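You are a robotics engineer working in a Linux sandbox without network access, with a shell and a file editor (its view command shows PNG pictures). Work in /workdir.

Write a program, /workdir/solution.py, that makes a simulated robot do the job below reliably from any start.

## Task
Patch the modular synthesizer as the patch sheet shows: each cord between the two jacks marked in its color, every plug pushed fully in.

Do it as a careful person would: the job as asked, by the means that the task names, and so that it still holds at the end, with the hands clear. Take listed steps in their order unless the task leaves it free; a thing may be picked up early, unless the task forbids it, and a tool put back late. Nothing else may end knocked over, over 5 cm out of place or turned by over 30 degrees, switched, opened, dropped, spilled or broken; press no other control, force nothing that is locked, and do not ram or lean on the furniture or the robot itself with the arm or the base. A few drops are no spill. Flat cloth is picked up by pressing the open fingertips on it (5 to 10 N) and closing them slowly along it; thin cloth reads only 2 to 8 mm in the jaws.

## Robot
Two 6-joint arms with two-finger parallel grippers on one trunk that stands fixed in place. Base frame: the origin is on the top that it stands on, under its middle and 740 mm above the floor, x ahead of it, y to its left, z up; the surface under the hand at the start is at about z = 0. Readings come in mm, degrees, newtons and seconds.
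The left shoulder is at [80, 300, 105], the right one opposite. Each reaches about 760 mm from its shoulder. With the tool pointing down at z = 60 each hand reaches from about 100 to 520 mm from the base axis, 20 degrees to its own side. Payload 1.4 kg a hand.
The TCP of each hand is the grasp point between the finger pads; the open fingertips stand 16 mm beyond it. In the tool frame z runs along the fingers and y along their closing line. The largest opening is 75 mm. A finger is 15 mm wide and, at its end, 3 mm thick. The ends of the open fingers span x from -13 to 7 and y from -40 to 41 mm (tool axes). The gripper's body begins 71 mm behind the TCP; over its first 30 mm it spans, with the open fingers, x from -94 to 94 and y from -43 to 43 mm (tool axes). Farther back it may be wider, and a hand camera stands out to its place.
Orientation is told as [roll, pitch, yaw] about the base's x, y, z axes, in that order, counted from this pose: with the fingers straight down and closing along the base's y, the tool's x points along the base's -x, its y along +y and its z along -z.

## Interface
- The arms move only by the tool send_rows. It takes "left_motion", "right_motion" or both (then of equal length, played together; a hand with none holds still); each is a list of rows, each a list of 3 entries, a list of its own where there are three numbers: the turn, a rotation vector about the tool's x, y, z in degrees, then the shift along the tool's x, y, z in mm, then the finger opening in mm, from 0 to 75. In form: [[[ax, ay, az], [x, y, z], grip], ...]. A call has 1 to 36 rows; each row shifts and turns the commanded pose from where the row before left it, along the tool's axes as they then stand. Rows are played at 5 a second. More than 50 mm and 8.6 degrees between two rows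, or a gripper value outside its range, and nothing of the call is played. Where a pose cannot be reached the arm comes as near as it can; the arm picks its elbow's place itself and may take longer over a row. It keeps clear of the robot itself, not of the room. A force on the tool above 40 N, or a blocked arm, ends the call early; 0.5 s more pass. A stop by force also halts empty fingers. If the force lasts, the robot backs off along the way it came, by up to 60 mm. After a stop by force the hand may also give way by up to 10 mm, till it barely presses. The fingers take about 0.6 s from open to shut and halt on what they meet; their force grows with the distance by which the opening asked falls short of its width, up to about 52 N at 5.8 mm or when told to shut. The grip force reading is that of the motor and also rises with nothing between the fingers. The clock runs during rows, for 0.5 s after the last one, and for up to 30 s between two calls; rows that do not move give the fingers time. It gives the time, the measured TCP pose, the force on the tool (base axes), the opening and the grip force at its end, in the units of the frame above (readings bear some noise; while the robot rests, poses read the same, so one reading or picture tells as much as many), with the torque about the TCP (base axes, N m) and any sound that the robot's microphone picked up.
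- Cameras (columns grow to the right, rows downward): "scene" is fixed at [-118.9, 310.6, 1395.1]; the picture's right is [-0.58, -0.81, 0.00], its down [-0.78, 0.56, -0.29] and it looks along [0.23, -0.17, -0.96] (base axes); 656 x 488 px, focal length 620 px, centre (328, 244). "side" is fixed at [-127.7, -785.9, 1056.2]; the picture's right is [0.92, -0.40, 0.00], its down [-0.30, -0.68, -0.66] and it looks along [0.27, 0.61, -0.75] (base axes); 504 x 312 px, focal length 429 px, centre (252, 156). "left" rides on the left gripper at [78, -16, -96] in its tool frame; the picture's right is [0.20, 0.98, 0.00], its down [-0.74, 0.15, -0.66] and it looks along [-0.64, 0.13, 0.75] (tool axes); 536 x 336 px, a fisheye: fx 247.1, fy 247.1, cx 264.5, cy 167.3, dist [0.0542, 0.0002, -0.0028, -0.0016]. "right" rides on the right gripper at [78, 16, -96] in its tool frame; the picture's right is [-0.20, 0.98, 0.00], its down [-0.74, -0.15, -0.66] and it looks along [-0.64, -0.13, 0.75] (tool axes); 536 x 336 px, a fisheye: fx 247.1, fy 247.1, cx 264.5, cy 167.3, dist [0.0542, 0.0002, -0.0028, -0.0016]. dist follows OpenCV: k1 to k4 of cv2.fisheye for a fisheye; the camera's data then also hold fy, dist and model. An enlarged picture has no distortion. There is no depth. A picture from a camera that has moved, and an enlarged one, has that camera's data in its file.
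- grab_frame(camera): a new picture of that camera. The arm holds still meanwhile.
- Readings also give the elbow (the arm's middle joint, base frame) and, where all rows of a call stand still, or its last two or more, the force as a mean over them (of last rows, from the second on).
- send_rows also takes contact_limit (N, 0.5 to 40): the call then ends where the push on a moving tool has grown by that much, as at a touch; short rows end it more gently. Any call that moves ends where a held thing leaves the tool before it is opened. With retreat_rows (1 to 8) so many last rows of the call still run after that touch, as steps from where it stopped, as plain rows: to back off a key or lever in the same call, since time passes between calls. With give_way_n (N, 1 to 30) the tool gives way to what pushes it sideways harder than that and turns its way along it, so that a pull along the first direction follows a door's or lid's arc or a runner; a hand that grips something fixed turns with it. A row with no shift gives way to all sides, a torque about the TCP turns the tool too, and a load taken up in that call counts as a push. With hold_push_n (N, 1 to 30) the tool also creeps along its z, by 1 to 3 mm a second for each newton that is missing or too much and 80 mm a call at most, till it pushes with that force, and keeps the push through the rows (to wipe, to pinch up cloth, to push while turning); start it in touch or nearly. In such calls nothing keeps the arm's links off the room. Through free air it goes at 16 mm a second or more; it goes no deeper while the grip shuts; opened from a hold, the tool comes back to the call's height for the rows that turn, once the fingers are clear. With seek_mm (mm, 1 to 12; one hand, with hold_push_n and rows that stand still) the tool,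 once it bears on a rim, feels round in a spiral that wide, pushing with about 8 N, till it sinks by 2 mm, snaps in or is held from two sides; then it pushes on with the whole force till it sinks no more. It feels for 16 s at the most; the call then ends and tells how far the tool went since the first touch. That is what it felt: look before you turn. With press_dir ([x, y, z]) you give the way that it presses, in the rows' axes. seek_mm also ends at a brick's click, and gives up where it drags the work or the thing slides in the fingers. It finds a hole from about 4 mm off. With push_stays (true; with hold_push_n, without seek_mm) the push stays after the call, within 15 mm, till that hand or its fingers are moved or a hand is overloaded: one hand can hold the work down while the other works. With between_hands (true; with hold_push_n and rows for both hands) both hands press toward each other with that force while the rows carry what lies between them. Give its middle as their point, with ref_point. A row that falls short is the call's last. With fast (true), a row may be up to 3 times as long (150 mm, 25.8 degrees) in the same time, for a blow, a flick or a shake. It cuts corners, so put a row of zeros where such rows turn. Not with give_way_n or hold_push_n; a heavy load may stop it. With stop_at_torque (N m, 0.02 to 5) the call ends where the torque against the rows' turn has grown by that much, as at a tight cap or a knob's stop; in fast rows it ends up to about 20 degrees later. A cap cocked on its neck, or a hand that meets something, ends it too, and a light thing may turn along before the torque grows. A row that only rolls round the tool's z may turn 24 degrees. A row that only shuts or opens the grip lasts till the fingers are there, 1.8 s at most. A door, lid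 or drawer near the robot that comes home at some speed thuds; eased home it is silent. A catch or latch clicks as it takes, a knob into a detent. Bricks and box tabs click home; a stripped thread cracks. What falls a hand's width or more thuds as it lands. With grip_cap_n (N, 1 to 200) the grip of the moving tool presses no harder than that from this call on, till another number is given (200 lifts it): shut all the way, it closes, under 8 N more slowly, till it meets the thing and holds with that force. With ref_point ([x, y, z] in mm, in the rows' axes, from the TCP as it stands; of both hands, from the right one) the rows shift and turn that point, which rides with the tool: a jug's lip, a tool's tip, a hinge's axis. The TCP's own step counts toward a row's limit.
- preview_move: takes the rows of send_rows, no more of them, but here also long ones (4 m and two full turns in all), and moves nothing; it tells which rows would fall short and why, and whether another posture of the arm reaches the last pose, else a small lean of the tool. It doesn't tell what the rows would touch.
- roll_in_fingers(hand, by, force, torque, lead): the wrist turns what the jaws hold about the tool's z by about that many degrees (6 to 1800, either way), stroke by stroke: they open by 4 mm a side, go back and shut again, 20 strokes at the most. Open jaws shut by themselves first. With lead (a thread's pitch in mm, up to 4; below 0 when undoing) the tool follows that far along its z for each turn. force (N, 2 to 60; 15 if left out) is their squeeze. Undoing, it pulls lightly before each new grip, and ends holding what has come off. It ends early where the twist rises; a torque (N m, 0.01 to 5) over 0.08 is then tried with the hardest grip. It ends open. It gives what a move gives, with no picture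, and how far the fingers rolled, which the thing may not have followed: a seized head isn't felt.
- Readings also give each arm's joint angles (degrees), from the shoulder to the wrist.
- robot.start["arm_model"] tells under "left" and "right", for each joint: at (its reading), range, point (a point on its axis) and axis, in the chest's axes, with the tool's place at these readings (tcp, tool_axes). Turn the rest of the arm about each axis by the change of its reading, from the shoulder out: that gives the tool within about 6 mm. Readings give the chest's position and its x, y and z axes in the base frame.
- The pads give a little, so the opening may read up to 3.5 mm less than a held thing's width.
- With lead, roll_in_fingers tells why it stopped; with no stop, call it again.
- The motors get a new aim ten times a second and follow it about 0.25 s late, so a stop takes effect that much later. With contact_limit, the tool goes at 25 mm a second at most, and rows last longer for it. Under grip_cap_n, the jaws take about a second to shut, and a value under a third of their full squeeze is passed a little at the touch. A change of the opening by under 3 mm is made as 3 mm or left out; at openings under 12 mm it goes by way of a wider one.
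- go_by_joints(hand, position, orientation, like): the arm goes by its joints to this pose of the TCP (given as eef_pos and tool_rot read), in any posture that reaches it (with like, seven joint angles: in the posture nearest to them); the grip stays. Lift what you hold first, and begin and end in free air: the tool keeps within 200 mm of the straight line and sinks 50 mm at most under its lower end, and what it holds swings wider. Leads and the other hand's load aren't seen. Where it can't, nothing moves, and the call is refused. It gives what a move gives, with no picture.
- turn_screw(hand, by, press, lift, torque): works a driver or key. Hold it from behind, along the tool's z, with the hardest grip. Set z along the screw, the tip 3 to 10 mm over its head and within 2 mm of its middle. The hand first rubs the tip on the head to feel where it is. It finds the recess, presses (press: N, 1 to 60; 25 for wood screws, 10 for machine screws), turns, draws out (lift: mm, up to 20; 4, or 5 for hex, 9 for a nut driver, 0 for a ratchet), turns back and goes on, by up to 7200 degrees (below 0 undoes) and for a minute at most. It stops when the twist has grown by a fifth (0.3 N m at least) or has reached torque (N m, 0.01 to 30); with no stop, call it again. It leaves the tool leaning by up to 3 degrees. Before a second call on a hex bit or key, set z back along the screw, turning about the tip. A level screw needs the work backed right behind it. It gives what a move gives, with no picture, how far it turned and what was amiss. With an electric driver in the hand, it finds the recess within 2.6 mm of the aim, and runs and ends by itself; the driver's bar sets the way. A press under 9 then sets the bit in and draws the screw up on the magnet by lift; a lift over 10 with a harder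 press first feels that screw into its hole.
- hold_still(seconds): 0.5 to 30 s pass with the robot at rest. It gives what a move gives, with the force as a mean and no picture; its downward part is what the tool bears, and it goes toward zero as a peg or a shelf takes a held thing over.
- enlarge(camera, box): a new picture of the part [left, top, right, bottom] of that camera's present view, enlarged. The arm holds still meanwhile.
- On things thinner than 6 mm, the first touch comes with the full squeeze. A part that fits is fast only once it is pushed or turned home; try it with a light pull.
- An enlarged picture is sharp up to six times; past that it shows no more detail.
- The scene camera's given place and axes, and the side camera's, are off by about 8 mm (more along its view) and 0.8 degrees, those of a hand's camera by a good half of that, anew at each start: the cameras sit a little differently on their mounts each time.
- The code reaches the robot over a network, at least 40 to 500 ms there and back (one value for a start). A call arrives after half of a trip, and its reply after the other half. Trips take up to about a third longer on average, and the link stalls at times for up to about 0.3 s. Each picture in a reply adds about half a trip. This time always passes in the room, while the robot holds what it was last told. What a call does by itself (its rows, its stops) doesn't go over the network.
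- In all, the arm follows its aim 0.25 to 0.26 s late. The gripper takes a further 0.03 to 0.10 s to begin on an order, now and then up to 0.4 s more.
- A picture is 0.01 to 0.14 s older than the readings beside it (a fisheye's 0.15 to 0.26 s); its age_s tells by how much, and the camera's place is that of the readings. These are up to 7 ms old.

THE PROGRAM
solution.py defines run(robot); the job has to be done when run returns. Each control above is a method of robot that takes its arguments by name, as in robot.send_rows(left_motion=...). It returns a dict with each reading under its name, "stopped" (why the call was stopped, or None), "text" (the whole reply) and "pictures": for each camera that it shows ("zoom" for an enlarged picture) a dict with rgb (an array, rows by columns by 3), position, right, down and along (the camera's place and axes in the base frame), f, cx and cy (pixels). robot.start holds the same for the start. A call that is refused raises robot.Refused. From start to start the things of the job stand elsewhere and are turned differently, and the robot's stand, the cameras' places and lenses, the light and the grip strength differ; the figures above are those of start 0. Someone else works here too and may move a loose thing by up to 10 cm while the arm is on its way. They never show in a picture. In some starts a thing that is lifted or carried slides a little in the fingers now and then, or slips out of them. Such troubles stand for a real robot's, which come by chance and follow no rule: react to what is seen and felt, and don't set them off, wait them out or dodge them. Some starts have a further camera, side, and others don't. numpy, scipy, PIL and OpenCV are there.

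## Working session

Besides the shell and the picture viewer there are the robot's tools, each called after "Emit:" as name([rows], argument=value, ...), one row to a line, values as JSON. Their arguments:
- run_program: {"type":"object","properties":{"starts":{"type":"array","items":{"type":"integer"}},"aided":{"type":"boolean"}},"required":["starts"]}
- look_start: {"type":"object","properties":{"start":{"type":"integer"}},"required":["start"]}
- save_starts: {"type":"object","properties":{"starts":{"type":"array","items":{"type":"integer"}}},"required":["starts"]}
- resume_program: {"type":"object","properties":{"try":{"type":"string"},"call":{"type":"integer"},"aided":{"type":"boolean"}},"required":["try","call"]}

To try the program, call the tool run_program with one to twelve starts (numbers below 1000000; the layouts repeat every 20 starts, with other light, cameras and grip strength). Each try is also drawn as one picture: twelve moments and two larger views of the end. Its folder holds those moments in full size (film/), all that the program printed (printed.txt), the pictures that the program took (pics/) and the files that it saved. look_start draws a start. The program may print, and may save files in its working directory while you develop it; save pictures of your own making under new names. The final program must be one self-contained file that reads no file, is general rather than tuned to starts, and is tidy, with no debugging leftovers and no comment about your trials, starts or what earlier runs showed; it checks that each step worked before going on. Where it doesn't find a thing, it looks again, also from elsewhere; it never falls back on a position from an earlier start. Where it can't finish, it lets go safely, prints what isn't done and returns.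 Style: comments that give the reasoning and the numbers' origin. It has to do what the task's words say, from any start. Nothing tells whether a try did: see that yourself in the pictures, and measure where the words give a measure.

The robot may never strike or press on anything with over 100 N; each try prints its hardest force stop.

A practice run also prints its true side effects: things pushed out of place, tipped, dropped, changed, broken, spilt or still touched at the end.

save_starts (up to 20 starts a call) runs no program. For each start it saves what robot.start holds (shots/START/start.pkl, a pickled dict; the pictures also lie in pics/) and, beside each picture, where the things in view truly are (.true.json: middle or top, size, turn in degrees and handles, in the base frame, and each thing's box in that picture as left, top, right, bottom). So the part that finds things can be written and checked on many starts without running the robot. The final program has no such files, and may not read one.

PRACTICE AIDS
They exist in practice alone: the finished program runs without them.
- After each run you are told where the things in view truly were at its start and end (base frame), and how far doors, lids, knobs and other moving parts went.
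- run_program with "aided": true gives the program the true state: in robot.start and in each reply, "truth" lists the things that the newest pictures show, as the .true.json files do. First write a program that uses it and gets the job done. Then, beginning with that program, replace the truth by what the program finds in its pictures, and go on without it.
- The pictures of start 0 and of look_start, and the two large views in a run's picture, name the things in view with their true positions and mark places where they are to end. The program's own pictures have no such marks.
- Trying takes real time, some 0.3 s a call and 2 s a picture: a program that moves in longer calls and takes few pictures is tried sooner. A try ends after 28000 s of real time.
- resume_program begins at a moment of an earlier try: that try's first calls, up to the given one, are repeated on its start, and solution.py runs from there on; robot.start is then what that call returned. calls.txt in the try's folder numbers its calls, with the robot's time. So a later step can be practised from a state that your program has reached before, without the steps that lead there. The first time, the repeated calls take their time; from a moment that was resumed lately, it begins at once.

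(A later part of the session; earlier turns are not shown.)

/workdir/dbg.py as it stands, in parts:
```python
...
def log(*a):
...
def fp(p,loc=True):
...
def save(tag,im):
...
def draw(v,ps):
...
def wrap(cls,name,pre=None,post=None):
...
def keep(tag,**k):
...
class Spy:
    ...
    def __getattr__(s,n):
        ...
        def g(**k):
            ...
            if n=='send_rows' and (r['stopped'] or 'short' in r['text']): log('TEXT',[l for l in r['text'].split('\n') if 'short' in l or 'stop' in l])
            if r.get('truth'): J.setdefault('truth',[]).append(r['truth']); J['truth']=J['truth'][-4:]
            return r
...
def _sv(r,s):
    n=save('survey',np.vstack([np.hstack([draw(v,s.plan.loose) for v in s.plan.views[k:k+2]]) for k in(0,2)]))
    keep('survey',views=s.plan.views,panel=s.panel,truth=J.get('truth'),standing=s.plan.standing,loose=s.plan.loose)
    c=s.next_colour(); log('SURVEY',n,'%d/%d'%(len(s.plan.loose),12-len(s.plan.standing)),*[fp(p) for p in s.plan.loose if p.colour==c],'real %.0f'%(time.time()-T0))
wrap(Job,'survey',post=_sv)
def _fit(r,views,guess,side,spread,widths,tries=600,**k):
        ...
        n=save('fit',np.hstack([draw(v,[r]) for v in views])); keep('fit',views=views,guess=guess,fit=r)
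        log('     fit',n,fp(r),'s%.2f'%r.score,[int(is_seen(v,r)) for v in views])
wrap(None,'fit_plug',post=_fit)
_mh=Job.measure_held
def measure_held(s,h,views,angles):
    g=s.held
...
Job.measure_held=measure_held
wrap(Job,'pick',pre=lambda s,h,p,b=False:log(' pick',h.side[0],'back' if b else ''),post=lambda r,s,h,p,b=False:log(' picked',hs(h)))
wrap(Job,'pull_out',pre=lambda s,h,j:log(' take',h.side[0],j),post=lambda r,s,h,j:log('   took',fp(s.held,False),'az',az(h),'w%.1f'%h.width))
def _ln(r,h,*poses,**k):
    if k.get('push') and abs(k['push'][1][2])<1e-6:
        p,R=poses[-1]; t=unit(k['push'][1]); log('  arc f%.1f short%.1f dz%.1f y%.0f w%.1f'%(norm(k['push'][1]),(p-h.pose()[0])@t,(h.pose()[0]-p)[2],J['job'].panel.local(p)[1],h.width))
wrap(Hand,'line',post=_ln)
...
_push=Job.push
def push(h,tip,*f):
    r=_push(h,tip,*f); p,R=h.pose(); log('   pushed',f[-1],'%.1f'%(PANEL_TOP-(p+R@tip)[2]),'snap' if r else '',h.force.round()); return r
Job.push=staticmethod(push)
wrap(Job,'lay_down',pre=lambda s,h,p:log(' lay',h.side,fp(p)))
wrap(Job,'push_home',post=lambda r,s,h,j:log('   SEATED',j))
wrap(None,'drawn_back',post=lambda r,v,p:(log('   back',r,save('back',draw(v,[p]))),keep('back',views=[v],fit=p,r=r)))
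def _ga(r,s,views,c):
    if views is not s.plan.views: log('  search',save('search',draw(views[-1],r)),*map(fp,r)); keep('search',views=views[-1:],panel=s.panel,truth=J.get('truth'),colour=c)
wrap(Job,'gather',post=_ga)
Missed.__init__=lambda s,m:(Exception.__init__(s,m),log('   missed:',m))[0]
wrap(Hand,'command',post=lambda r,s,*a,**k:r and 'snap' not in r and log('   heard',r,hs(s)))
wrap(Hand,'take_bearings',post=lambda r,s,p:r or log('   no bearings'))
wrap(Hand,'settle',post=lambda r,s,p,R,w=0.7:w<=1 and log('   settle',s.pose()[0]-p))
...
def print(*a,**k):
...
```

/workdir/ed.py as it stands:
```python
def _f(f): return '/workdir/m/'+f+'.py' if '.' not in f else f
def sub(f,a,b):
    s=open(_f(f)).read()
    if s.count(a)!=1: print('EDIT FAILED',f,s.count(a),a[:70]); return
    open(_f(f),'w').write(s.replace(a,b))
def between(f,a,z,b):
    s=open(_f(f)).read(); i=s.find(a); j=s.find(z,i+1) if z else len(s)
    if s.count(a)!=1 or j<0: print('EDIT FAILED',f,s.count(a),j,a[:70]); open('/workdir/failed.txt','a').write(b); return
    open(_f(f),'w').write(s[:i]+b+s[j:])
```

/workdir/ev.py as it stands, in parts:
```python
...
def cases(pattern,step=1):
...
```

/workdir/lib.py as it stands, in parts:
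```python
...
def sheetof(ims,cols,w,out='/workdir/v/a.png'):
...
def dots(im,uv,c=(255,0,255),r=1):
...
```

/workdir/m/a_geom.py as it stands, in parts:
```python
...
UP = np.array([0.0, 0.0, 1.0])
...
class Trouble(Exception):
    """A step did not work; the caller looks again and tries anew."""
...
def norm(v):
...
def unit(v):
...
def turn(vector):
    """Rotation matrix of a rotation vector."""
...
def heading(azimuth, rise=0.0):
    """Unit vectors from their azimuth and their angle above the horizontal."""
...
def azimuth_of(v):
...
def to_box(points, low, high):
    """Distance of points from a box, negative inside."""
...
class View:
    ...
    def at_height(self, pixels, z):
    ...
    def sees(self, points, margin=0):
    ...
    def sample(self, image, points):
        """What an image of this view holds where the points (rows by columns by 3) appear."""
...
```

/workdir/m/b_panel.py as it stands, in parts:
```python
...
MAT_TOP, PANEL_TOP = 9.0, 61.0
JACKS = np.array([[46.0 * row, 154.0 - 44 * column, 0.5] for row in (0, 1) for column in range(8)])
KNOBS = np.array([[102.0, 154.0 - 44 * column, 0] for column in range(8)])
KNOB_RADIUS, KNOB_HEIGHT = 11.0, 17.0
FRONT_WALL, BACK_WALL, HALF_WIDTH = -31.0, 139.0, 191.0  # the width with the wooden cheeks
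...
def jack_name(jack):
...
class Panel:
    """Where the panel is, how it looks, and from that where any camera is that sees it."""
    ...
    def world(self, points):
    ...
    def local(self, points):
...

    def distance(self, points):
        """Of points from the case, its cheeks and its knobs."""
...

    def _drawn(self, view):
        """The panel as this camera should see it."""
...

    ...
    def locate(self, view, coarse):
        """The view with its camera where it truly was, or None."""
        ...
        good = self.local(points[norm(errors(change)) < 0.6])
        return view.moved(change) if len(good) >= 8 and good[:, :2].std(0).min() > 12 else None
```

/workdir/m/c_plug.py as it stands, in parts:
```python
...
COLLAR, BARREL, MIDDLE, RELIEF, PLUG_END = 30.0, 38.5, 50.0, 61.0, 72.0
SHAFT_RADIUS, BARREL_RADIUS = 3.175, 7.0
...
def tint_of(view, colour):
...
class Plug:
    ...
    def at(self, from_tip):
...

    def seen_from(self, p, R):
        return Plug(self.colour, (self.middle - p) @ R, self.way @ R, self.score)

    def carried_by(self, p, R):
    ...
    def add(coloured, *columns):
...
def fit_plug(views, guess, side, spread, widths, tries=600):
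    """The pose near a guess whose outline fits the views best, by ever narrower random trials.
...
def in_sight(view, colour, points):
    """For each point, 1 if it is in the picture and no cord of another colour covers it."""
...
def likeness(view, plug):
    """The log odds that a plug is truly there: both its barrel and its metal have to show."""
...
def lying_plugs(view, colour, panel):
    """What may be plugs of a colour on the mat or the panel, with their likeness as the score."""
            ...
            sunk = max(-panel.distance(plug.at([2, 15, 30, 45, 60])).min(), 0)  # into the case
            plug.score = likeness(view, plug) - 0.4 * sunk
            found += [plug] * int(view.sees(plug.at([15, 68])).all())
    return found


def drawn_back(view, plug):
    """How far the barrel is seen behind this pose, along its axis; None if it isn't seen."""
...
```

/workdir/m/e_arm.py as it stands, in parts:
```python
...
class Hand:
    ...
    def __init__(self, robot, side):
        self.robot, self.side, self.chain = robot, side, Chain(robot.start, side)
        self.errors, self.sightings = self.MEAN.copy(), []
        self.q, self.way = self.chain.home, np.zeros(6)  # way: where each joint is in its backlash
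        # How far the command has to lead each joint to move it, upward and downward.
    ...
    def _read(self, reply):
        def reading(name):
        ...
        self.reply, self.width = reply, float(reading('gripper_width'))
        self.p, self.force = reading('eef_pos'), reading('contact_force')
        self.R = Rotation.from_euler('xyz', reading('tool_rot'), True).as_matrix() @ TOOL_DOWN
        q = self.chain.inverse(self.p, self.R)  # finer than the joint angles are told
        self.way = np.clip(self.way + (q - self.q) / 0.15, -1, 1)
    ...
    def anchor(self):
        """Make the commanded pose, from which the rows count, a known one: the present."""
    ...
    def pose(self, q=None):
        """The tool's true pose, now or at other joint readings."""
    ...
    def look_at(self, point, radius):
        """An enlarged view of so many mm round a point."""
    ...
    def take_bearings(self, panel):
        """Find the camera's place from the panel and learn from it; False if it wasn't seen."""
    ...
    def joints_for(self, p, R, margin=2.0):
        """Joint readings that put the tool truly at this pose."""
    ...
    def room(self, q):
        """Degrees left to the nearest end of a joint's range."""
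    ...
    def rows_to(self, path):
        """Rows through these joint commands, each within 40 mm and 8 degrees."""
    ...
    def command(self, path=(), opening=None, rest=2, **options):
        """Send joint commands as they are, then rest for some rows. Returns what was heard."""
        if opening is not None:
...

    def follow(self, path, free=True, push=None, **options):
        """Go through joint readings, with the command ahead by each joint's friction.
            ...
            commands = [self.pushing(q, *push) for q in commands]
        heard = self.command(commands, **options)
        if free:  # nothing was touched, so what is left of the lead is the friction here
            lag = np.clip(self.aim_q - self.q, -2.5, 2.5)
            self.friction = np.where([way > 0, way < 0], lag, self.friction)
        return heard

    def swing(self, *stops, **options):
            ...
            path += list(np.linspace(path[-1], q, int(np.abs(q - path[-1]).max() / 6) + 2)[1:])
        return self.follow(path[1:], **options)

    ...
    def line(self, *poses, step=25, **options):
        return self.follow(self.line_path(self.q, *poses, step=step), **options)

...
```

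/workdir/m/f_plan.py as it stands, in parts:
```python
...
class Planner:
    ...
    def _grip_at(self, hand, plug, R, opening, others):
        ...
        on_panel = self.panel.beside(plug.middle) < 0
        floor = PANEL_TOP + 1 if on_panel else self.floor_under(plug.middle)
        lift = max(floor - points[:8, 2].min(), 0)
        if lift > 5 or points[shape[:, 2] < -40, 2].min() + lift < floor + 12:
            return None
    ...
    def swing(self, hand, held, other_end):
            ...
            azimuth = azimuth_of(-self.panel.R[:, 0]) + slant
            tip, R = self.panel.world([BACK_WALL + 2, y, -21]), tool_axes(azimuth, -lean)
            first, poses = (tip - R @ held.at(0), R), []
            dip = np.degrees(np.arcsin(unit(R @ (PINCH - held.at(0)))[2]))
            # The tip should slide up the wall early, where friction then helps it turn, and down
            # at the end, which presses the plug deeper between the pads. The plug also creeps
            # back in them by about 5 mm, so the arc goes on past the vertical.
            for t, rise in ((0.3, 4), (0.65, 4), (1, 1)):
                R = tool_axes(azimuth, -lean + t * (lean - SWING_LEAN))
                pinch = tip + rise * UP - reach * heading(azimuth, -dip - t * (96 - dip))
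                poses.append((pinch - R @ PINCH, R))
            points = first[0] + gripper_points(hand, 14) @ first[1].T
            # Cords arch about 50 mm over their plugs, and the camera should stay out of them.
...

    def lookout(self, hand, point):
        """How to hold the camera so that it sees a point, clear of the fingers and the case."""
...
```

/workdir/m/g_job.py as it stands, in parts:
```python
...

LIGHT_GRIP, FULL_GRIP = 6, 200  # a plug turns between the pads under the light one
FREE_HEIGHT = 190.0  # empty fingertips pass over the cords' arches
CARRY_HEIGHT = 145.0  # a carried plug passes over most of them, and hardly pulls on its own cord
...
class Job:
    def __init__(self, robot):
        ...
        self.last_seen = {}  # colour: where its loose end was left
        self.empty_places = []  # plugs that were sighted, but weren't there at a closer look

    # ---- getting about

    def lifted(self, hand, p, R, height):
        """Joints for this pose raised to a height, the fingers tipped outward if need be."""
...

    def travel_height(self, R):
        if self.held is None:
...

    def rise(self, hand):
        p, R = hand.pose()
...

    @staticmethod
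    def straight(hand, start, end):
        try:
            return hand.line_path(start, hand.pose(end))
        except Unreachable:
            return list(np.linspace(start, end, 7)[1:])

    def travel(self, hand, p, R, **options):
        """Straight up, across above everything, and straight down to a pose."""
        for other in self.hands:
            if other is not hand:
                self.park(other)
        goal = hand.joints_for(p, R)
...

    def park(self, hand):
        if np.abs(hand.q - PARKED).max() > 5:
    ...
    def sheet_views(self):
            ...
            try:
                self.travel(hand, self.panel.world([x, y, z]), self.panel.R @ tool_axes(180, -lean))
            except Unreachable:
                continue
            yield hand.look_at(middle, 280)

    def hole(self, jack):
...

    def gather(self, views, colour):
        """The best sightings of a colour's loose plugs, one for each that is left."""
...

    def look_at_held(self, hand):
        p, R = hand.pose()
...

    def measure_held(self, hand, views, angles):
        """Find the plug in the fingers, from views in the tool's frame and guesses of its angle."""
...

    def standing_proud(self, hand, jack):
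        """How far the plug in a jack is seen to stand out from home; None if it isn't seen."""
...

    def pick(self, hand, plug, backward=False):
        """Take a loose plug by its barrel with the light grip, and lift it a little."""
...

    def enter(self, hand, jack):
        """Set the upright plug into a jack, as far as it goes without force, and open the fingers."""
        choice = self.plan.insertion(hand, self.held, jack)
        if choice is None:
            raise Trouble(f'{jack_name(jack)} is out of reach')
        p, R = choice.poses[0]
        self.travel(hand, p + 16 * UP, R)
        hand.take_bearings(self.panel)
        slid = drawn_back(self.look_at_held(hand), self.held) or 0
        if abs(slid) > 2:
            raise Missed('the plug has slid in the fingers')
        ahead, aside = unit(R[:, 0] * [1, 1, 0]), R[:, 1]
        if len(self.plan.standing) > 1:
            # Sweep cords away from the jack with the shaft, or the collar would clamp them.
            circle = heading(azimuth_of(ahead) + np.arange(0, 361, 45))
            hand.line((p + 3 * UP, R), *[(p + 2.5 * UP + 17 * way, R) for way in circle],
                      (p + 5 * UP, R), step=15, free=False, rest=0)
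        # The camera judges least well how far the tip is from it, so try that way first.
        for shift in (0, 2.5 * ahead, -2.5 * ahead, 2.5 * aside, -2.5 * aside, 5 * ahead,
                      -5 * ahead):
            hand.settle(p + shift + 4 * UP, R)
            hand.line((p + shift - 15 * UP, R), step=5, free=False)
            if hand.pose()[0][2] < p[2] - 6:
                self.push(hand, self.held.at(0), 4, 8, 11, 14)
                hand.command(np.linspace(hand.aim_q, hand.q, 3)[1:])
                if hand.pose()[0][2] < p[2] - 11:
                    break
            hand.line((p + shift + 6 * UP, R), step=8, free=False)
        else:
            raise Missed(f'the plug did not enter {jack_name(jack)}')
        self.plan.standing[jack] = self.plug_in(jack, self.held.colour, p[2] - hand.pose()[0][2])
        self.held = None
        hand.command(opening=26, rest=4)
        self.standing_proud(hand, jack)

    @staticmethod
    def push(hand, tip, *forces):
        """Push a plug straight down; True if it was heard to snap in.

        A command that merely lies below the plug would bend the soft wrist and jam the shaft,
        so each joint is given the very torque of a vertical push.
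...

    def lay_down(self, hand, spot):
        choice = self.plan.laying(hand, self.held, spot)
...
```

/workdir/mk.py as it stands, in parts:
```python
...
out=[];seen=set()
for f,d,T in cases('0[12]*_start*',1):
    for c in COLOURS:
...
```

View /workdir/v/a.png

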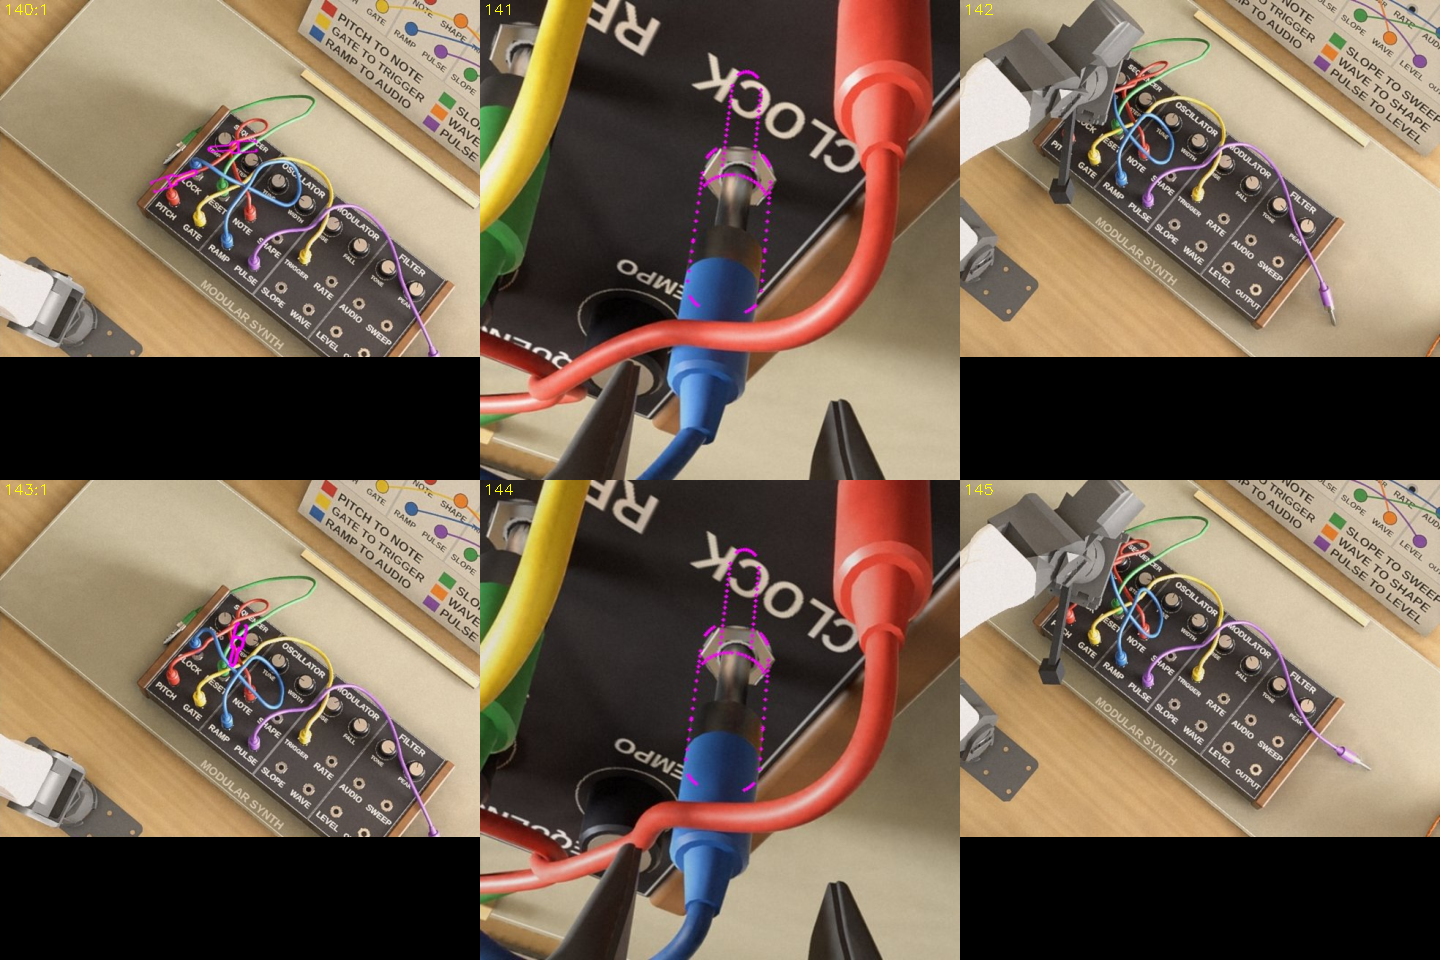

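```bash
cd /workdir; cat > e1.py <<'E'
from ed import *
# ---- detector: the cheeks
sub('c_plug','''            plug.score = likeness(view, plug) - 0.4 * sunk
            found += [plug] * int(view.sees(plug.at([15, 68])).all())
''','''            plug.score = likeness(view, plug) - 0.4 * sunk
            # The wooden cheeks are orange too, and as wide as a barrel.
            sight = plug.middle + np.outer(np.arange(0, 90, 4), unit(view.p - plug.middle))
            if panel.cheeks(sight).min() > 0.5 and view.sees(plug.at([15, 68])).all():
                found.append(plug)
''')
sub('c_plug','''            sight = plug.middle + np.outer(np.arange(0, 90, 4), unit(view.p - plug.middle))''',
'''            sight = plug.middle + np.outer(np.arange(-8, 90, 4), unit(view.p - plug.middle))''')
between('b_panel','    def distance(self, points):','    def _drawn','''    def cheeks(self, points):
        """The distance of points from the wooden cheeks."""
        on = self.local(points)
        on[..., 1] = np.abs(on[..., 1])
        return to_box(on, [FRONT_WALL - 2, HALF_WIDTH - 14, -PANEL_TOP],
                      [BACK_WALL + 2, HALF_WIDTH, 4])

    def distance(self, points):
        """Of points from the case, its cheeks and its knobs."""
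        on = self.local(points)
        case = to_box(on, [FRONT_WALL, -HALF_WIDTH, -PANEL_TOP], [BACK_WALL, HALF_WIDTH, 1])
        knobs = np.maximum(norm(on[..., None, :2] - KNOBS[:, :2]).min(-1) - KNOB_RADIUS,
                           on[..., 2] - KNOB_HEIGHT)
        return np.min([case, self.cheeks(points), knobs], 0)

''')
open('m/b_panel.py','a').close()
sub('b_panel','''        return view.moved(change) if len(good) >= 8 and good[:, :2].std(0).min() > 12 else None
''','''        return view.moved(change) if len(good) >= 8 and good[:, :2].std(0).min() > 12 else None

    def follow(self, view):
        """Take up the place where the fixed camera now sees the panel; True if it has moved."""
        found = self.locate(view, False) or self.locate(view, True)
        if found is None:
            return False
        seen = view.at_height(found.pixel(self.world(JACKS)), self.o[2] + JACKS[0, 2])
        if norm(seen - self.world(JACKS)).max() < 2:
            return False
        self.R = turn((azimuth_of(seen[0] - seen[7]) - 90) * UP)
        self.o = seen.mean(0) - self.R @ JACKS.mean(0)
        return True
''')
# ---- hand: sounds
sub('e_arm','''        self.errors, self.sightings = self.MEAN.copy(), []
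''','''        self.errors, self.sightings, self.heard = self.MEAN.copy(), [], ''
''')
sub('e_arm','''        self.p, self.force = reading('eef_pos'), reading('contact_force')
''','''        self.p, self.force = reading('eef_pos'), reading('contact_force')
        self.heard += ' '.join(re.findall('heard:(.*)', reply['text']))
''')
between('e_arm','''        """Send joint commands as they are''','''    def follow(''','''        """Send joint commands as they are, then rest for some rows."""
        if opening is not None:
            self.opening = float(opening)
        rows, aim = self.rows_to(path)
        rows += [[[0, 0, 0], [0, 0, 0], self.opening]] * rest
        for k in range(0, len(rows), 36):
            reply = self.robot.send_rows(**{f'{self.side}_motion': rows[k:k + 36]}, **options)
            self._read(reply)
            if reply['stopped'] or 'short' in reply['text']:
                self.anchor()
                raise Trouble(f"the {self.side} arm stopped ({reply['stopped'] or 'fell short'})")
        self.aim = aim
        if len(path):
            self.aim_q = path[-1]

    def has_heard(self, sound):
        """Whether this sound came since it was last asked for."""
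        heard, self.heard = sound in self.heard, self.heard.replace(sound, '')
        return heard

''')
sub('e_arm','        heard = self.command(commands, **options)\n','        self.command(commands, **options)\n')
sub('e_arm','''lag, self.friction)
        return heard
''','''lag, self.friction)
''')
sub('e_arm','        return self.follow(path[1:], **options)','        self.follow(path[1:], **options)')
sub('e_arm','        return self.follow(self.line_path','        self.follow(self.line_path')
# ---- planner
sub('f_plan','''        floor = PANEL_TOP + 1 if on_panel else self.floor_under(plug.middle)
''','''        floor = PANEL_TOP + 1 if on_panel else self.floor_under(plug.middle)
        floor = min(floor, plug.middle[2] - BARREL_RADIUS + 1)  # if both are seen too low
''')
sub('f_plan','[BACK_WALL + 2, y, -21]','[BACK_WALL + 2, y, -25]')
between('f_plan','''            # The tip should slide up the wall early''','''            points = first[0]''','''            # The tip should slide up the wall early, where friction then helps it turn, and down
            # at the end, which presses the plug deeper between the pads. The plug also creeps
            # back in them by about 5 mm, so the arc goes on past the vertical.
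            for t, rise in ((0.3, 3), (0.62, 3), (1, 1)):
                R = tool_axes(azimuth, -lean + t * (lean - SWING_LEAN))
                pinch = tip + rise * UP - reach * heading(azimuth, -dip - t * (94.5 - dip))
                poses.append((pinch - R @ PINCH, R))
''')
between('f_plan','    def lookout(',None,'''    def lookout(self, hand, point, slant=0, lean=0):
        """How to hold the camera so that it sees a point, clear of the fingers and the case.

        It is turned aside by about slant, and looks down 20 degrees less steeply than the fingers.
        """
        choices = []
        for aside, tip in itertools.product(range(-90, 91, 30), (10, 0, -15, -30)):
            R = self.panel.R @ tool_axes(180 + aside, tip)
            eye = point - 270 * R @ heading(180, 70)
            hidden = shortfall(self.panel.distance(np.linspace(point, eye, 40)).min(), 7)
            p = eye - R @ hand.mount_p
            if self.clearance(p + gripper_points(hand, 30) @ R.T) > 55:
                choices.append(Choice(3 * hidden + 0.1 * abs(aside - slant) + 0.3 * abs(tip - lean),
                                      [(p, R)]))
        return self.cheapest(hand, choices)
''')
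# ---- job
sub('g_job','''LIGHT_GRIP, FULL_GRIP = 6, 200  # a plug turns between the pads under the light one
''','''# Under the light grip a plug turns between the pads. Under the firm one it doesn't, yet it slips
# out before a snagged cord can tear. The full one is only for pushing it home and out again.
LIGHT_GRIP, FIRM_GRIP, FULL_GRIP = 6, 24, 200
RESTING = 11.5  # how far a plug stands out that has only been let down on the jack's spring
''')
sub('g_job','''        self.empty_places = []  # plugs that were sighted, but weren't there at a closer look
''','''        # Since anything was last touched: the hands' sightings, and those that proved wrong.
        self.closer, self.mistaken = [], []
''')
between('g_job','    def lifted(self','    def travel_height','''    @staticmethod
    def lifted(hand, p, R, height=0):
        """Joints for this pose raised to a height, or nearly: the fingers tip outward if need be."""
        p = p + shortfall(p[2], height) * UP
        across, best = unit(np.cross(p - hand.chain.points[0], UP)), (np.inf, None)
        for tip in range(0, 91, 6):
            if tip < best[0]:
                q = hand.joints_for(p, turn(tip * across) @ R, -np.inf)
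                best = min(best, (tip + 20 * shortfall(hand.room(q), 3), q), key=lambda b: b[0])
        return np.clip(best[1], *(hand.chain.range + [3, -3]).T)

''')
between('g_job','    def rise(self','    def park(','''    def glide(self, hand, p, R, height=0, **options):
        """To a pose that need not be met exactly, along a straight line where that can be done."""
        goal = self.lifted(hand, p, R, height)
        try:
            path = hand.line_path(hand.q, hand.pose(goal))
        except Unreachable:
            path = list(np.linspace(hand.q, goal, 7)[1:])
        hand.follow(path, **options)

    def rise(self, hand):
        p, R = hand.pose()
        if p[2] < self.travel_height(R) - 5:
            self.glide(hand, p, R, self.travel_height(R), free=False)

    def travel(self, hand, p, R, **options):
        """Straight up, across above everything, and straight down to a pose."""
        for other in self.hands:
            if other is not hand:
                self.park(other)
        self.rise(hand)
        hand.swing(self.lifted(hand, p, R, self.travel_height(R)), rest=1, **options)
        self.glide(hand, p, R)

''')
sub('g_job','''            try:
                self.travel(hand, self.panel.world([x, y, z]), self.panel.R @ tool_axes(180, -lean))
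            except Unreachable:
                continue
''','''            self.travel(hand, self.panel.world([x, y, z]), self.panel.R @ tool_axes(180, -lean))
''')
between('g_job','    def gather(self','    def look_at_held','''    def sightings(self, view, colour):
        """What may be a colour's loose plugs in a view; a standing plug is a coloured spot too."""
        standing = [view.pixel(self.plan.standing[jack].middle)
                    for jack in self.jacks_holding(colour)]
        if len(standing) < 2 and (colour, 'plugs') not in view.maps:
            view.maps[colour, 'plugs'] = lying_plugs(view, colour, self.panel)
        return [plug for plug in view.maps.get((colour, 'plugs'), []) if all(
            norm(view.pixel(plug.middle) - pixel) > 20 * view.f / norm(plug.middle - view.p)
            for pixel in standing)]

    def gather(self, colour, least=-2):
        """The likeliest sightings of a colour's loose plugs, best first."""
        rated = [(plug.score, plug) for view in self.plan.views
                 for plug in self.sightings(view, colour)]
        rated += [(plug.score + 3 * (plug.score > 0), plug) for plug in self.closer
                  if plug.colour == colour]
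        rated = [(score - 6 * sum(map(plug.is_like, self.mistaken)), plug) for score, plug in rated]
        kept = []
        for score, plug in sorted(rated, key=lambda pair: -pair[0]):
            if score > least and all(norm(plug.middle - other.middle) > 12 for other in kept):
                kept.append(plug)
        return kept

    def list_loose(self):
        self.plan.loose = [plug for colour in self.patch
                           for plug in self.gather(colour)[:2 - len(self.jacks_holding(colour))]]

    def ends_missing(self, colour):
        return 2 - len(self.jacks_holding(colour)) - len(self.plan.lying(colour))

    def panel_has_moved(self):
        """Check the synthesizer's place with the fixed camera."""
        before = self.panel.o, self.panel.R
        moved = self.panel.follow(self.scene_at(self.panel.world([45, 0, 0]), 200))
        for jack, plug in self.plan.standing.items():
            self.plan.standing[jack] = plug.seen_from(*before).carried_by(self.panel.o, self.panel.R)
        for hand in self.hands:
            if moved:  # bearings may have been taken from it since it moved
                del hand.sightings[hand.trusted:]
            hand.trusted = len(hand.sightings)
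        return moved

    def survey(self):
        """Find the loose plugs with the fixed camera, and see that the others still stand."""
        for hand in self.hands:
            self.park(hand)
        self.panel_has_moved()
        self.plan.views = [self.scene_at(self.panel.world([80, y, -45]), 240)
                           for y in (390, 130, -130, -390)]
        for jack, plug in list(self.plan.standing.items()):
            if is_gone(self.plan.views[1 if JACKS[jack, 1] > 0 else 2], plug):
                self.forget(jack)
        self.list_loose()

    def forget(self, jack):
        self.seated.discard(jack)
        return self.plan.standing.pop(jack)

    def look_out(self, point, radius, slant=0, lean=0):
        """A hand that has been taken to where it sees the point, and its view; or None twice."""
        ways = [(choice.cost + 0.01 * norm(point - hand.chain.points[0]), hand, choice)
                for hand in self.hands
                for choice in [self.plan.lookout(hand, point, slant, lean)] if choice]
        if not ways:
            return None, None
        _, hand, choice = min(ways, key=lambda way: way[0])
        self.travel(hand, *choice.poses[0])
        return hand, hand.look_at(point, radius)

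    def search(self, colour):
        """Find a colour's loose plugs with the hands' cameras, which see behind the case too."""
        near = self.last_seen.get(colour, self.panel.o)
        faint = self.gather(colour, -12)[len(self.plan.lying(colour)):][:2]
        for point in [plug.middle for plug in faint] + sorted(
                self.panel.world(LOOKOUTS), key=lambda point: norm(point - near)):
            view = self.look_out(point, 100)[1]
            self.closer += self.sightings(view, colour) if view else []
            self.list_loose()
            if not self.ends_missing(colour):
                return

''')
sub('e_arm','''        self.errors, self.sightings, self.heard = self.MEAN.copy(), [], ''
''','''        self.errors, self.heard = self.MEAN.copy(), ''
        self.sightings, self.trusted = [], 0  # of the panel, and how many are sure to be right
''')
sub('c_plug','''    def seen_from(self''','''    def is_like(self, other):
        return bool(self.colour == other.colour and norm(self.middle - other.middle) < 15
                    and self.way @ other.way > 0.7)

    def seen_from(self''')
sub('c_plug','''def drawn_back(''','''def is_gone(view, plug):
    """Whether a view from above shows none of a standing plug's colour where it should be."""
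    points = plug.at([BARREL + 8, RELIEF])[:, None] + 4 * heading(np.arange(0, 360, 30))
    free = in_sight(view, plug.colour, points) > 0.5
    return free.mean() > 0.5 and (view.sample(tint_of(view, plug.colour), points)[free]
                                  > 0.08).mean() < 0.3


def drawn_back(''')
between('g_job','    def measure_held(self','    def standing_proud','''    def measure_held(self, hand, spread, other_angles=()):
        """Measure the plug in the fingers, whose flat pads leave it free only in their plane.

        The camera hardly sees how far the plug is from it, so what is known of it beforehand
        counts, with this spread, unless the plug is plainly at another angle.
        """
        views, held = [self.look_at_held(hand)], self.held
        if not 11 < hand.width < 15:
            raise Trouble(f'the {held.colour} plug is not in the fingers as it should be')
        fits = [fit_plug(views, Plug(held.colour, held.middle * [1, 0, 1], heading(0, angle)),
                         SIDEWAYS, [5, 1, 3, 0.7, 8], FINE)
                for angle in (angle_in_fingers(held), *other_angles)]
        self.held = max(fits, key=lambda fit: fit.score)
        if self.held.way @ held.way > np.cos(np.radians(11)) or self.held.score < 0.1:
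            self.held = fit_plug(views, held, SIDEWAYS, spread, FINE)

''')
between('g_job','    def pick(self','    def enter(self','''    def confirm(self, views, plug):
        """A sighted plug as two close views have it, which tell if it leans on something."""
        fit = fit_plug(views, plug, np.cross(UP, plug.way), [6, 6, 8, 10, 15], (4, 2.5, 1.5, 0.8))
        fit.score = max(likeness(view, fit) for view in views)
        if fit.score < 3:
            others = [other for view in views for other in self.sightings(view, plug.colour)]
            if fit.score < -3 or any(other.score > fit.score and other.way @ fit.way < 0.7 and
                                     norm(other.middle - fit.middle) < 25 for other in others):
                self.mistaken.append(plug)
                self.closer += others
                raise Trouble(f'the {plug.colour} plug is not as it was seen')
        self.closer.append(fit)
        return fit

    def pick(self, hand, plug, backward=False):
        """Take a loose plug by its barrel with the light grip, and lift it a little."""
        choice, side = self.plan.grasp(hand, plug, backward), unit(np.cross(UP, plug.way))
        p, R = choice.poses[0]
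        p = p + 2 * choice.aside + max(50, PANEL_TOP + 35 - p[2]) * UP
        self.travel(hand, p + 25 * side, R, opening=choice.opening)
        views = [hand.look_at(plug.at(40), 62)]
        self.glide(hand, p - 25 * side, R)
        plug, height = self.confirm(views + [hand.look_at(plug.at(40), 62)], plug), p[2] - 15
        choice = self.plan.grasp(hand, plug, backward)
        if choice is None:
            raise Trouble(f'the {plug.colour} plug cannot be taken like this')
        (p, R), away = choice.poses[0], unit(choice.aside)
        self.glide(hand, p + 6 * away, R, height, opening=choice.opening, rest=0)
        self.glide(hand, p + 6 * away + 22 * UP, R)
        view = hand.look_at(plug.at(38), 48)
        seen = fit_plug([view], plug, side, [3, 3, 1.5, 3, 3], FINE[:4])
        if likeness(view, seen) > -3:  # else a finger or a cord is in front of it
            p, plug = p + (seen.middle - plug.middle) * [1, 1, 0.5], seen
        self.closer, self.mistaken = [], []
        hand.settle(p + 2 * away + 12 * UP, R, 1.2)
        if norm(choice.aside) > 4:  # let the wall guide the finger down behind the plug
            p = p - 4 * away - 2 * UP
            hand.line((p + 14 * UP, R), step=4, free=False)
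        for again in (True, False):
            hand.line((p - 2.5 * UP, R), step=7, free=False)  # the fingertips just touch down
            hand.command(opening=0, rest=8, grip_cap_n=LIGHT_GRIP)
            self.held = Plug(plug.colour, PINCH, unit(plug.way @ R * [1, 0, 1]))
            self.glide(hand, p + 12 * away + 25 * UP, R, free=False)
            self.measure_held(hand, [5, 1, 1.5, 0.7, 3])
            if self.held.score < 0.12:
                raise Trouble(f'the {plug.colour} plug was not taken as it should be')
            off = (self.held.middle - PINCH) @ self.held.way
            if not again or abs(off) < 6:
                break
            # Held by one end of its barrel, it would turn out of the fingers when it is swung.
            p = p + 12 * away
            hand.line((p, R), step=7, free=False)
            hand.command(opening=24, rest=3)
            self.held, p, away = None, p + off * unit(plug.way * [1, 1, 0]), 0 * away

    def swing_upright(self, hand, other_end):
        """Turn the plug between the pads against the back wall, grip it firmly and measure it."""
        choice = self.plan.swing(hand, self.held, other_end)
        if choice is None:
            raise Trouble('the back wall is out of reach')
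        (p, R), *arc, clear = choice.poses
        toward = unit(R[:, 0] * [1, 1, 0])
        if angle_in_fingers(self.held) < UPRIGHT - 6:
            self.travel(hand, p - 14 * toward + 32 * UP, R)
            hand.line((p - 14 * toward, R), step=8, grip_cap_n=LIGHT_GRIP)
            hand.settle(p - 3 * toward, R, 1.5)
            # Turning the plug takes 1 to 4 N, and each newton bends the soft wrist by 5.5 mm.
            # So the push is found step by step, until the plug lies flat against the wall.
            force, (p, R) = 1.5, arc[-1]
            hand.line(*arc[:-1], step=5, free=False, push=(PINCH, force * toward))
            for _ in range(10):
                gap = (p - hand.pose()[0]) @ toward
                if gap < 2.5:
                    break
                goal = p - max(gap - 7, 0) * toward
                hand.line((goal, R), step=4, free=False, push=(PINCH, force * toward))
                force += np.clip(0.18 * (goal - hand.pose()[0]) @ toward, -0.7, min(0.7, 5.5 - force))
            # The wall now tells where the shaft is better than the camera can.
            P, Q = hand.pose()
            middle = P + Q @ PINCH - (self.held.middle - PINCH) @ self.held.way * UP
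            middle += toward * (BACK_WALL + SHAFT_RADIUS - self.panel.local(middle)[0]) \\
                / (toward @ self.panel.R[:, 0])
            if gap < 6:
                self.held = Plug(self.held.colour, middle, -UP).seen_from(P, Q)
            hand.line(clear, free=False)
        else:
            self.travel(hand, *clear)
        hand.command(rest=4, grip_cap_n=FIRM_GRIP)
        self.glide(hand, clear[0] + 20 * UP, clear[1])  # here the plain mat is behind the plug
        self.held.way = unit(self.held.way * [1, 0, 1])
        self.measure_held(hand, [4, 1, 0.5, 0.7, 0.8], (15, 45, UPRIGHT, 90))

''')
between('g_job','    def enter(self','    def lay_down(self','''    def enter(self, hand, jack):
        """Set the upright plug into a jack as far as it goes without force; open the fingers."""
        choice = self.plan.insertion(hand, self.held, jack)
        if choice is None:
            raise Trouble(f'{jack_name(jack)} is out of reach')
        p, R = choice.poses[0]
        self.travel(hand, p + 16 * UP, R)
        if not hand.take_bearings(self.panel) and self.panel_has_moved():
            raise Missed('the synthesizer has moved')
        slid = drawn_back(self.look_at_held(hand), self.held) or 0
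        if abs(slid) > 6:
            raise Missed('the plug has slid in the fingers')
        self.held.middle, p = self.held.at(MIDDLE + slid), p - slid * UP
        ahead, aside = unit(R[:, 0] * [1, 1, 0]), R[:, 1]
        if len(self.plan.standing) > 1:
            # Sweep cords away from the jack with the shaft, or the collar would clamp them.
            circle = heading(azimuth_of(ahead) + np.arange(0, 361, 45))
            hand.line((p + 3 * UP, R), *[(p + 2.5 * UP + 17 * way, R) for way in circle],
                      (p + 5 * UP, R), step=15, free=False, rest=0)
        # The camera judges least well how far the tip is from it, so try that way first.
        for shift in (0, 2.5 * ahead, -2.5 * ahead, 2.5 * aside, -2.5 * aside, 5 * ahead,
                      -5 * ahead):
            hand.settle(p + shift + 4 * UP, R)
            hand.line((p + shift - 15 * UP, R), step=5, free=False)
            if hand.pose()[0][2] < p[2] - 6:
                self.push(hand, self.held.at(0), [4, 8, 11, 14])
                if hand.pose()[0][2] < p[2] - 9:
                    break
            hand.line((p + shift + 6 * UP, R), step=8, free=False)
        else:
            raise Missed(f'the plug did not enter {jack_name(jack)}')
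        depth = min(p[2] - hand.pose()[0][2], COLLAR - RESTING)
        self.plan.standing[jack], self.held = self.plug_in(jack, self.held.colour, depth), None
        hand.command(opening=26, rest=4)
        if depth < 15:  # it went in aslant and jammed; gripped anew, it stands in line with the jack
            self.standing_proud(hand, jack)
            self.push(hand, self.grip_standing(hand, jack, FIRM_GRIP).at(0), [4, 8, 11, 14])
            hand.command(opening=26, rest=4)
            self.standing_proud(hand, jack)

    @staticmethod
    def push(hand, tip, *stages):
        """Push a plug straight down by stages of forces, and ease off; True if it snapped in.

        A command that merely lies below the plug would bend the soft wrist and jam the shaft,
        so each joint is given the very torque of a vertical push.
        """
        snapped = hand.has_heard('snap') and False
        for forces in stages:
            try:
                hand.command([hand.pushing(hand.q, tip, -force * UP) for force in forces])
            except Trouble:  # the plug's jump into the jack can trip the arm's force stop
                return hand.has_heard('snap')
            snapped = hand.has_heard('snap')
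            if snapped:
                hand.command([hand.pushing(hand.q, tip, -20 * UP)])
                break
        hand.command(np.linspace(hand.aim_q, hand.q, 4)[1:])
        return snapped

    def reach_standing(self, jack, hand=None):
        """Bring a hand's open fingers to both sides of a standing plug; returns the hand."""
        choice, hand = min(((self.plan.insertion(h, HELD_UPRIGHT, jack, 28), h)
                            for h in ([hand] if hand else self.hands)), key=lambda c: cost_of(c[0]))
        if choice is None:
            raise Trouble(f'{jack_name(jack)} is out of reach')
        R = choice.poses[0][1]
        p, ahead = self.plan.standing[jack].middle - R @ DEEP_PINCH, unit(R[:, 0] * [1, 1, 0])
        # Coming down in front of the plug, the fingers brush its cord back and don't pinch it.
        self.travel(hand, p + 14 * ahead + 40 * UP, R, opening=28)
        if not hand.take_bearings(self.panel) and self.panel_has_moved():
            raise Trouble('the synthesizer has moved')
        self.standing_proud(hand, jack)
        hand.line((self.plan.standing[jack].middle - R @ DEEP_PINCH + 14 * ahead + 8 * UP, R),
                  step=12)
        return hand

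    def grip_standing(self, hand, jack, force):
        """Close the open fingers deep on a plug that stands between them; returns how it is held.

        They close lightly first, since a cord that is caught beside the plug must not be crushed.
        """
        plug, R = self.plan.standing[jack], hand.pose()[1]
        R = turn(np.degrees(np.cross(R[:, 1], -UP * R[2, 1]))) @ R
        p, ahead = plug.middle - R @ DEEP_PINCH, unit(R[:, 0] * [1, 1, 0])
        for again in (True, True, False):
            hand.settle(p, R, 1.0)
            hand.command(opening=0, rest=7, grip_cap_n=LIGHT_GRIP)
            if 11 < hand.width < 14.5:
                hand.command(rest=3, grip_cap_n=force)
                return plug.seen_from(*hand.pose())
            if hand.width < 3:
                self.forget(jack)
                break
            if again:  # out to the front and in again, with the fingers close to the barrel
                hand.command(opening=26, rest=3)
                hand.line((p + 20 * ahead + 8 * UP, R), step=10, free=False)
                hand.command(opening=19, rest=3)
        raise Trouble(f'the {plug.colour} plug in {jack_name(jack)} was not gripped')

    def push_home(self, hand, jack):
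        """Grip the plug anew, so that nothing strains it sideways, push it home and check it."""
        tip = self.grip_standing(hand, jack, FULL_GRIP).at(0)
        snapped = self.push(hand, tip, [6, 12, 17, 21, 24, 26], [28], [30], [32], [33.5])
        self.let_go(hand, 35)
        hand.take_bearings(self.panel)
        proud = self.standing_proud(hand, jack)
        # A cord in front of the plug can mislead the camera by some millimetres, but hardly by 8.
        if not (snapped if proud is None else proud < (8 if snapped else 1.5)):
            raise Trouble(f'the plug is not home in {jack_name(jack)}')
        self.plan.standing[jack] = self.plug_in(jack, self.plan.standing[jack].colour)
        self.seated.add(jack)

    def pull_out(self, hand, jack):
        """Take out the plug that stands between the fingers, held as if it had been swung."""
        self.held = self.grip_standing(hand, jack, FIRM_GRIP)
        p, R = hand.pose()
        depth = PANEL_TOP - self.forget(jack).at(0)[2]
        for force in (0, 8, 16, 24):
            hand.line((p + (depth + 10) * UP, R), step=7, free=False,
                      push=(self.held.at(0), force * UP),
                      grip_cap_n=FULL_GRIP if force > 8 else FIRM_GRIP)
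            if hand.pose()[0][2] > p[2] + depth:
                hand.command(rest=1, grip_cap_n=FIRM_GRIP)
                hand.has_heard('pop')
                return
        self.plan.standing[jack], self.held = self.plug_in(jack, self.held.colour, depth), None
        raise Trouble(f'the plug did not come out of {jack_name(jack)}')

    def let_go(self, hand, up):
        hand.command(opening=26, rest=4, grip_cap_n=FIRM_GRIP)
        self.held = None
        p, R = hand.pose()
        self.glide(hand, p + up * UP, R, free=False)

''')
E
python3 e1.py; python3 - <<'E'
from ed import *
sub('dbg.py',"[int(is_seen(v,r)) for v in views])","[round(likeness(v,r)) for v in views])")
between('dbg.py','def measure_held(','wrap(Job,\'pick\'','''def measure_held(s,h,*a):
    g=copy.copy(s.held); J['views']=None
    try: _mh(s,h,*a)
    finally:
        r=s.held; views=[J['lah']]; n=save('fit',np.hstack([draw(v,[r]) for v in views])); keep('held',views=views,guess=g,fit=r)
        log('     held',n,fp(r,False),'w%.1f'%h.width,'prior',g.middle[::2].round().astype(int),'a%.0f'%angle_in_fingers(g))
Job.measure_held=measure_held
wrap(Job,'look_at_held',post=lambda r,s,h:J.__setitem__('lah',r))
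''')
between('dbg.py','def push(h','wrap(Job,\'lay_down\'','''def push(h,tip,*f):
    n=J.get('send_rows'); r=_push(h,tip,*f); p,R=h.pose(); log('   pushed',f[-1][-1],'n%d'%(J['send_rows']-n),'%.1f'%(PANEL_TOP-(p+R@tip)[2]),'snap' if r else ''); return r
Job.push=staticmethod(push)
''')
between('dbg.py','def _ga(','Missed.__init__','''def _si(r,s,view,c):
    if view.p[2]<900: log('  close',save('search',draw(view,[p for p in r if p.score>-6])),*[fp(p)+' z%.0f'%p.score for p in r if p.score>-6]); keep('search',views=[view],panel=s.panel,truth=J.get('truth'),colour=c)
wrap(Job,'sightings',post=_si)
wrap(Job,'forget',pre=lambda s,j:s.held is None and log('  GONE',j))
wrap(Panel,'follow',post=lambda r,s,v:r and log('  PANEL MOVED',s.o))
''')
between('dbg.py',"wrap(Hand,'command'","wrap(Hand,'take_bearings'",'')
sub('dbg.py',"            if r.get('truth')","""            for x in re.findall('heard:(.*)',r['text']):
                if 'snap' not in x: log('   heard',x)
            if r.get('truth')""")
sub('dbg.py',"[fp(p) for p in s.plan.loose if p.colour==c]","[fp(p)+' z%.0f'%p.score for p in s.plan.loose if p.colour==c]")
sub('dbg.py',"log('  arc f%.1f short%.1f dz%.1f y%.0f w%.1f'%(norm(k['push'][1]),(p-h.pose()[0])@t,(h.pose()[0]-p)[2],J['job'].panel.local(p)[1],h.width))","norm(t)>.5 and log('  arc %.1f>%.0f'%(norm(k['push'][1]),J['job'].panel.local(h.pose()[0]+h.pose()[1]@PINCH)[0]-BACK_WALL))")
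E
cat > t8.py <<'E'
# is_gone and Panel.follow on recorded surveys
from ev import *
n=0;bad=[];ims=[];neg=[0,0]
for f,d,T in cases('0[12]*_start*',1):
    if '021' in f: continue
    pan=d['panel']
    for j,p in d['standing'].items():
        if p.colour=='purple': continue
        there=any(k==p.colour and t.get('tilt',0)<25 and norm((q-p.middle)[:2])<14 for k,q,t in T); v=d['views'][1 if JACKS[j,1]>0 else 2]
        g=is_gone(v,p); n+=1
        if g==there:
            u=v.pixel(p.middle).astype(int); im=dots(v.rgb.copy(),v.pixel(p.middle)); im=cv2.resize(np.pad(im,((50,50),(50,50),(0,0)))[u[1]+15:u[1]+85,u[0]+15:u[0]+85],(160,160),interpolation=cv2.INTER_CUBIC); cv2.putText(im,'%s %s%d %s'%(f.split('start')[1][:-11],p.colour[0],j,'G' if g else 'S'),(2,12),0,.4,(0,255,255),1); ims.append(im)
        neg[int(there)]+=1
    for j in set(range(16))-set(d['standing']):
        for c in('red','blue'):
            p=Plug(c,pan.world(JACKS[j])+28*UP,-UP); bad.append(is_gone(d['views'][1 if JACKS[j,1]>0 else 2],p))
print(n,neg,len(ims),'empty jacks seen as empty',np.mean(bad)); ims and sheetof(ims[:24],8,160)
E
python3 t8.py
```

```text
572 [38, 534] 6 empty jacks seen as empty 0.98325
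```

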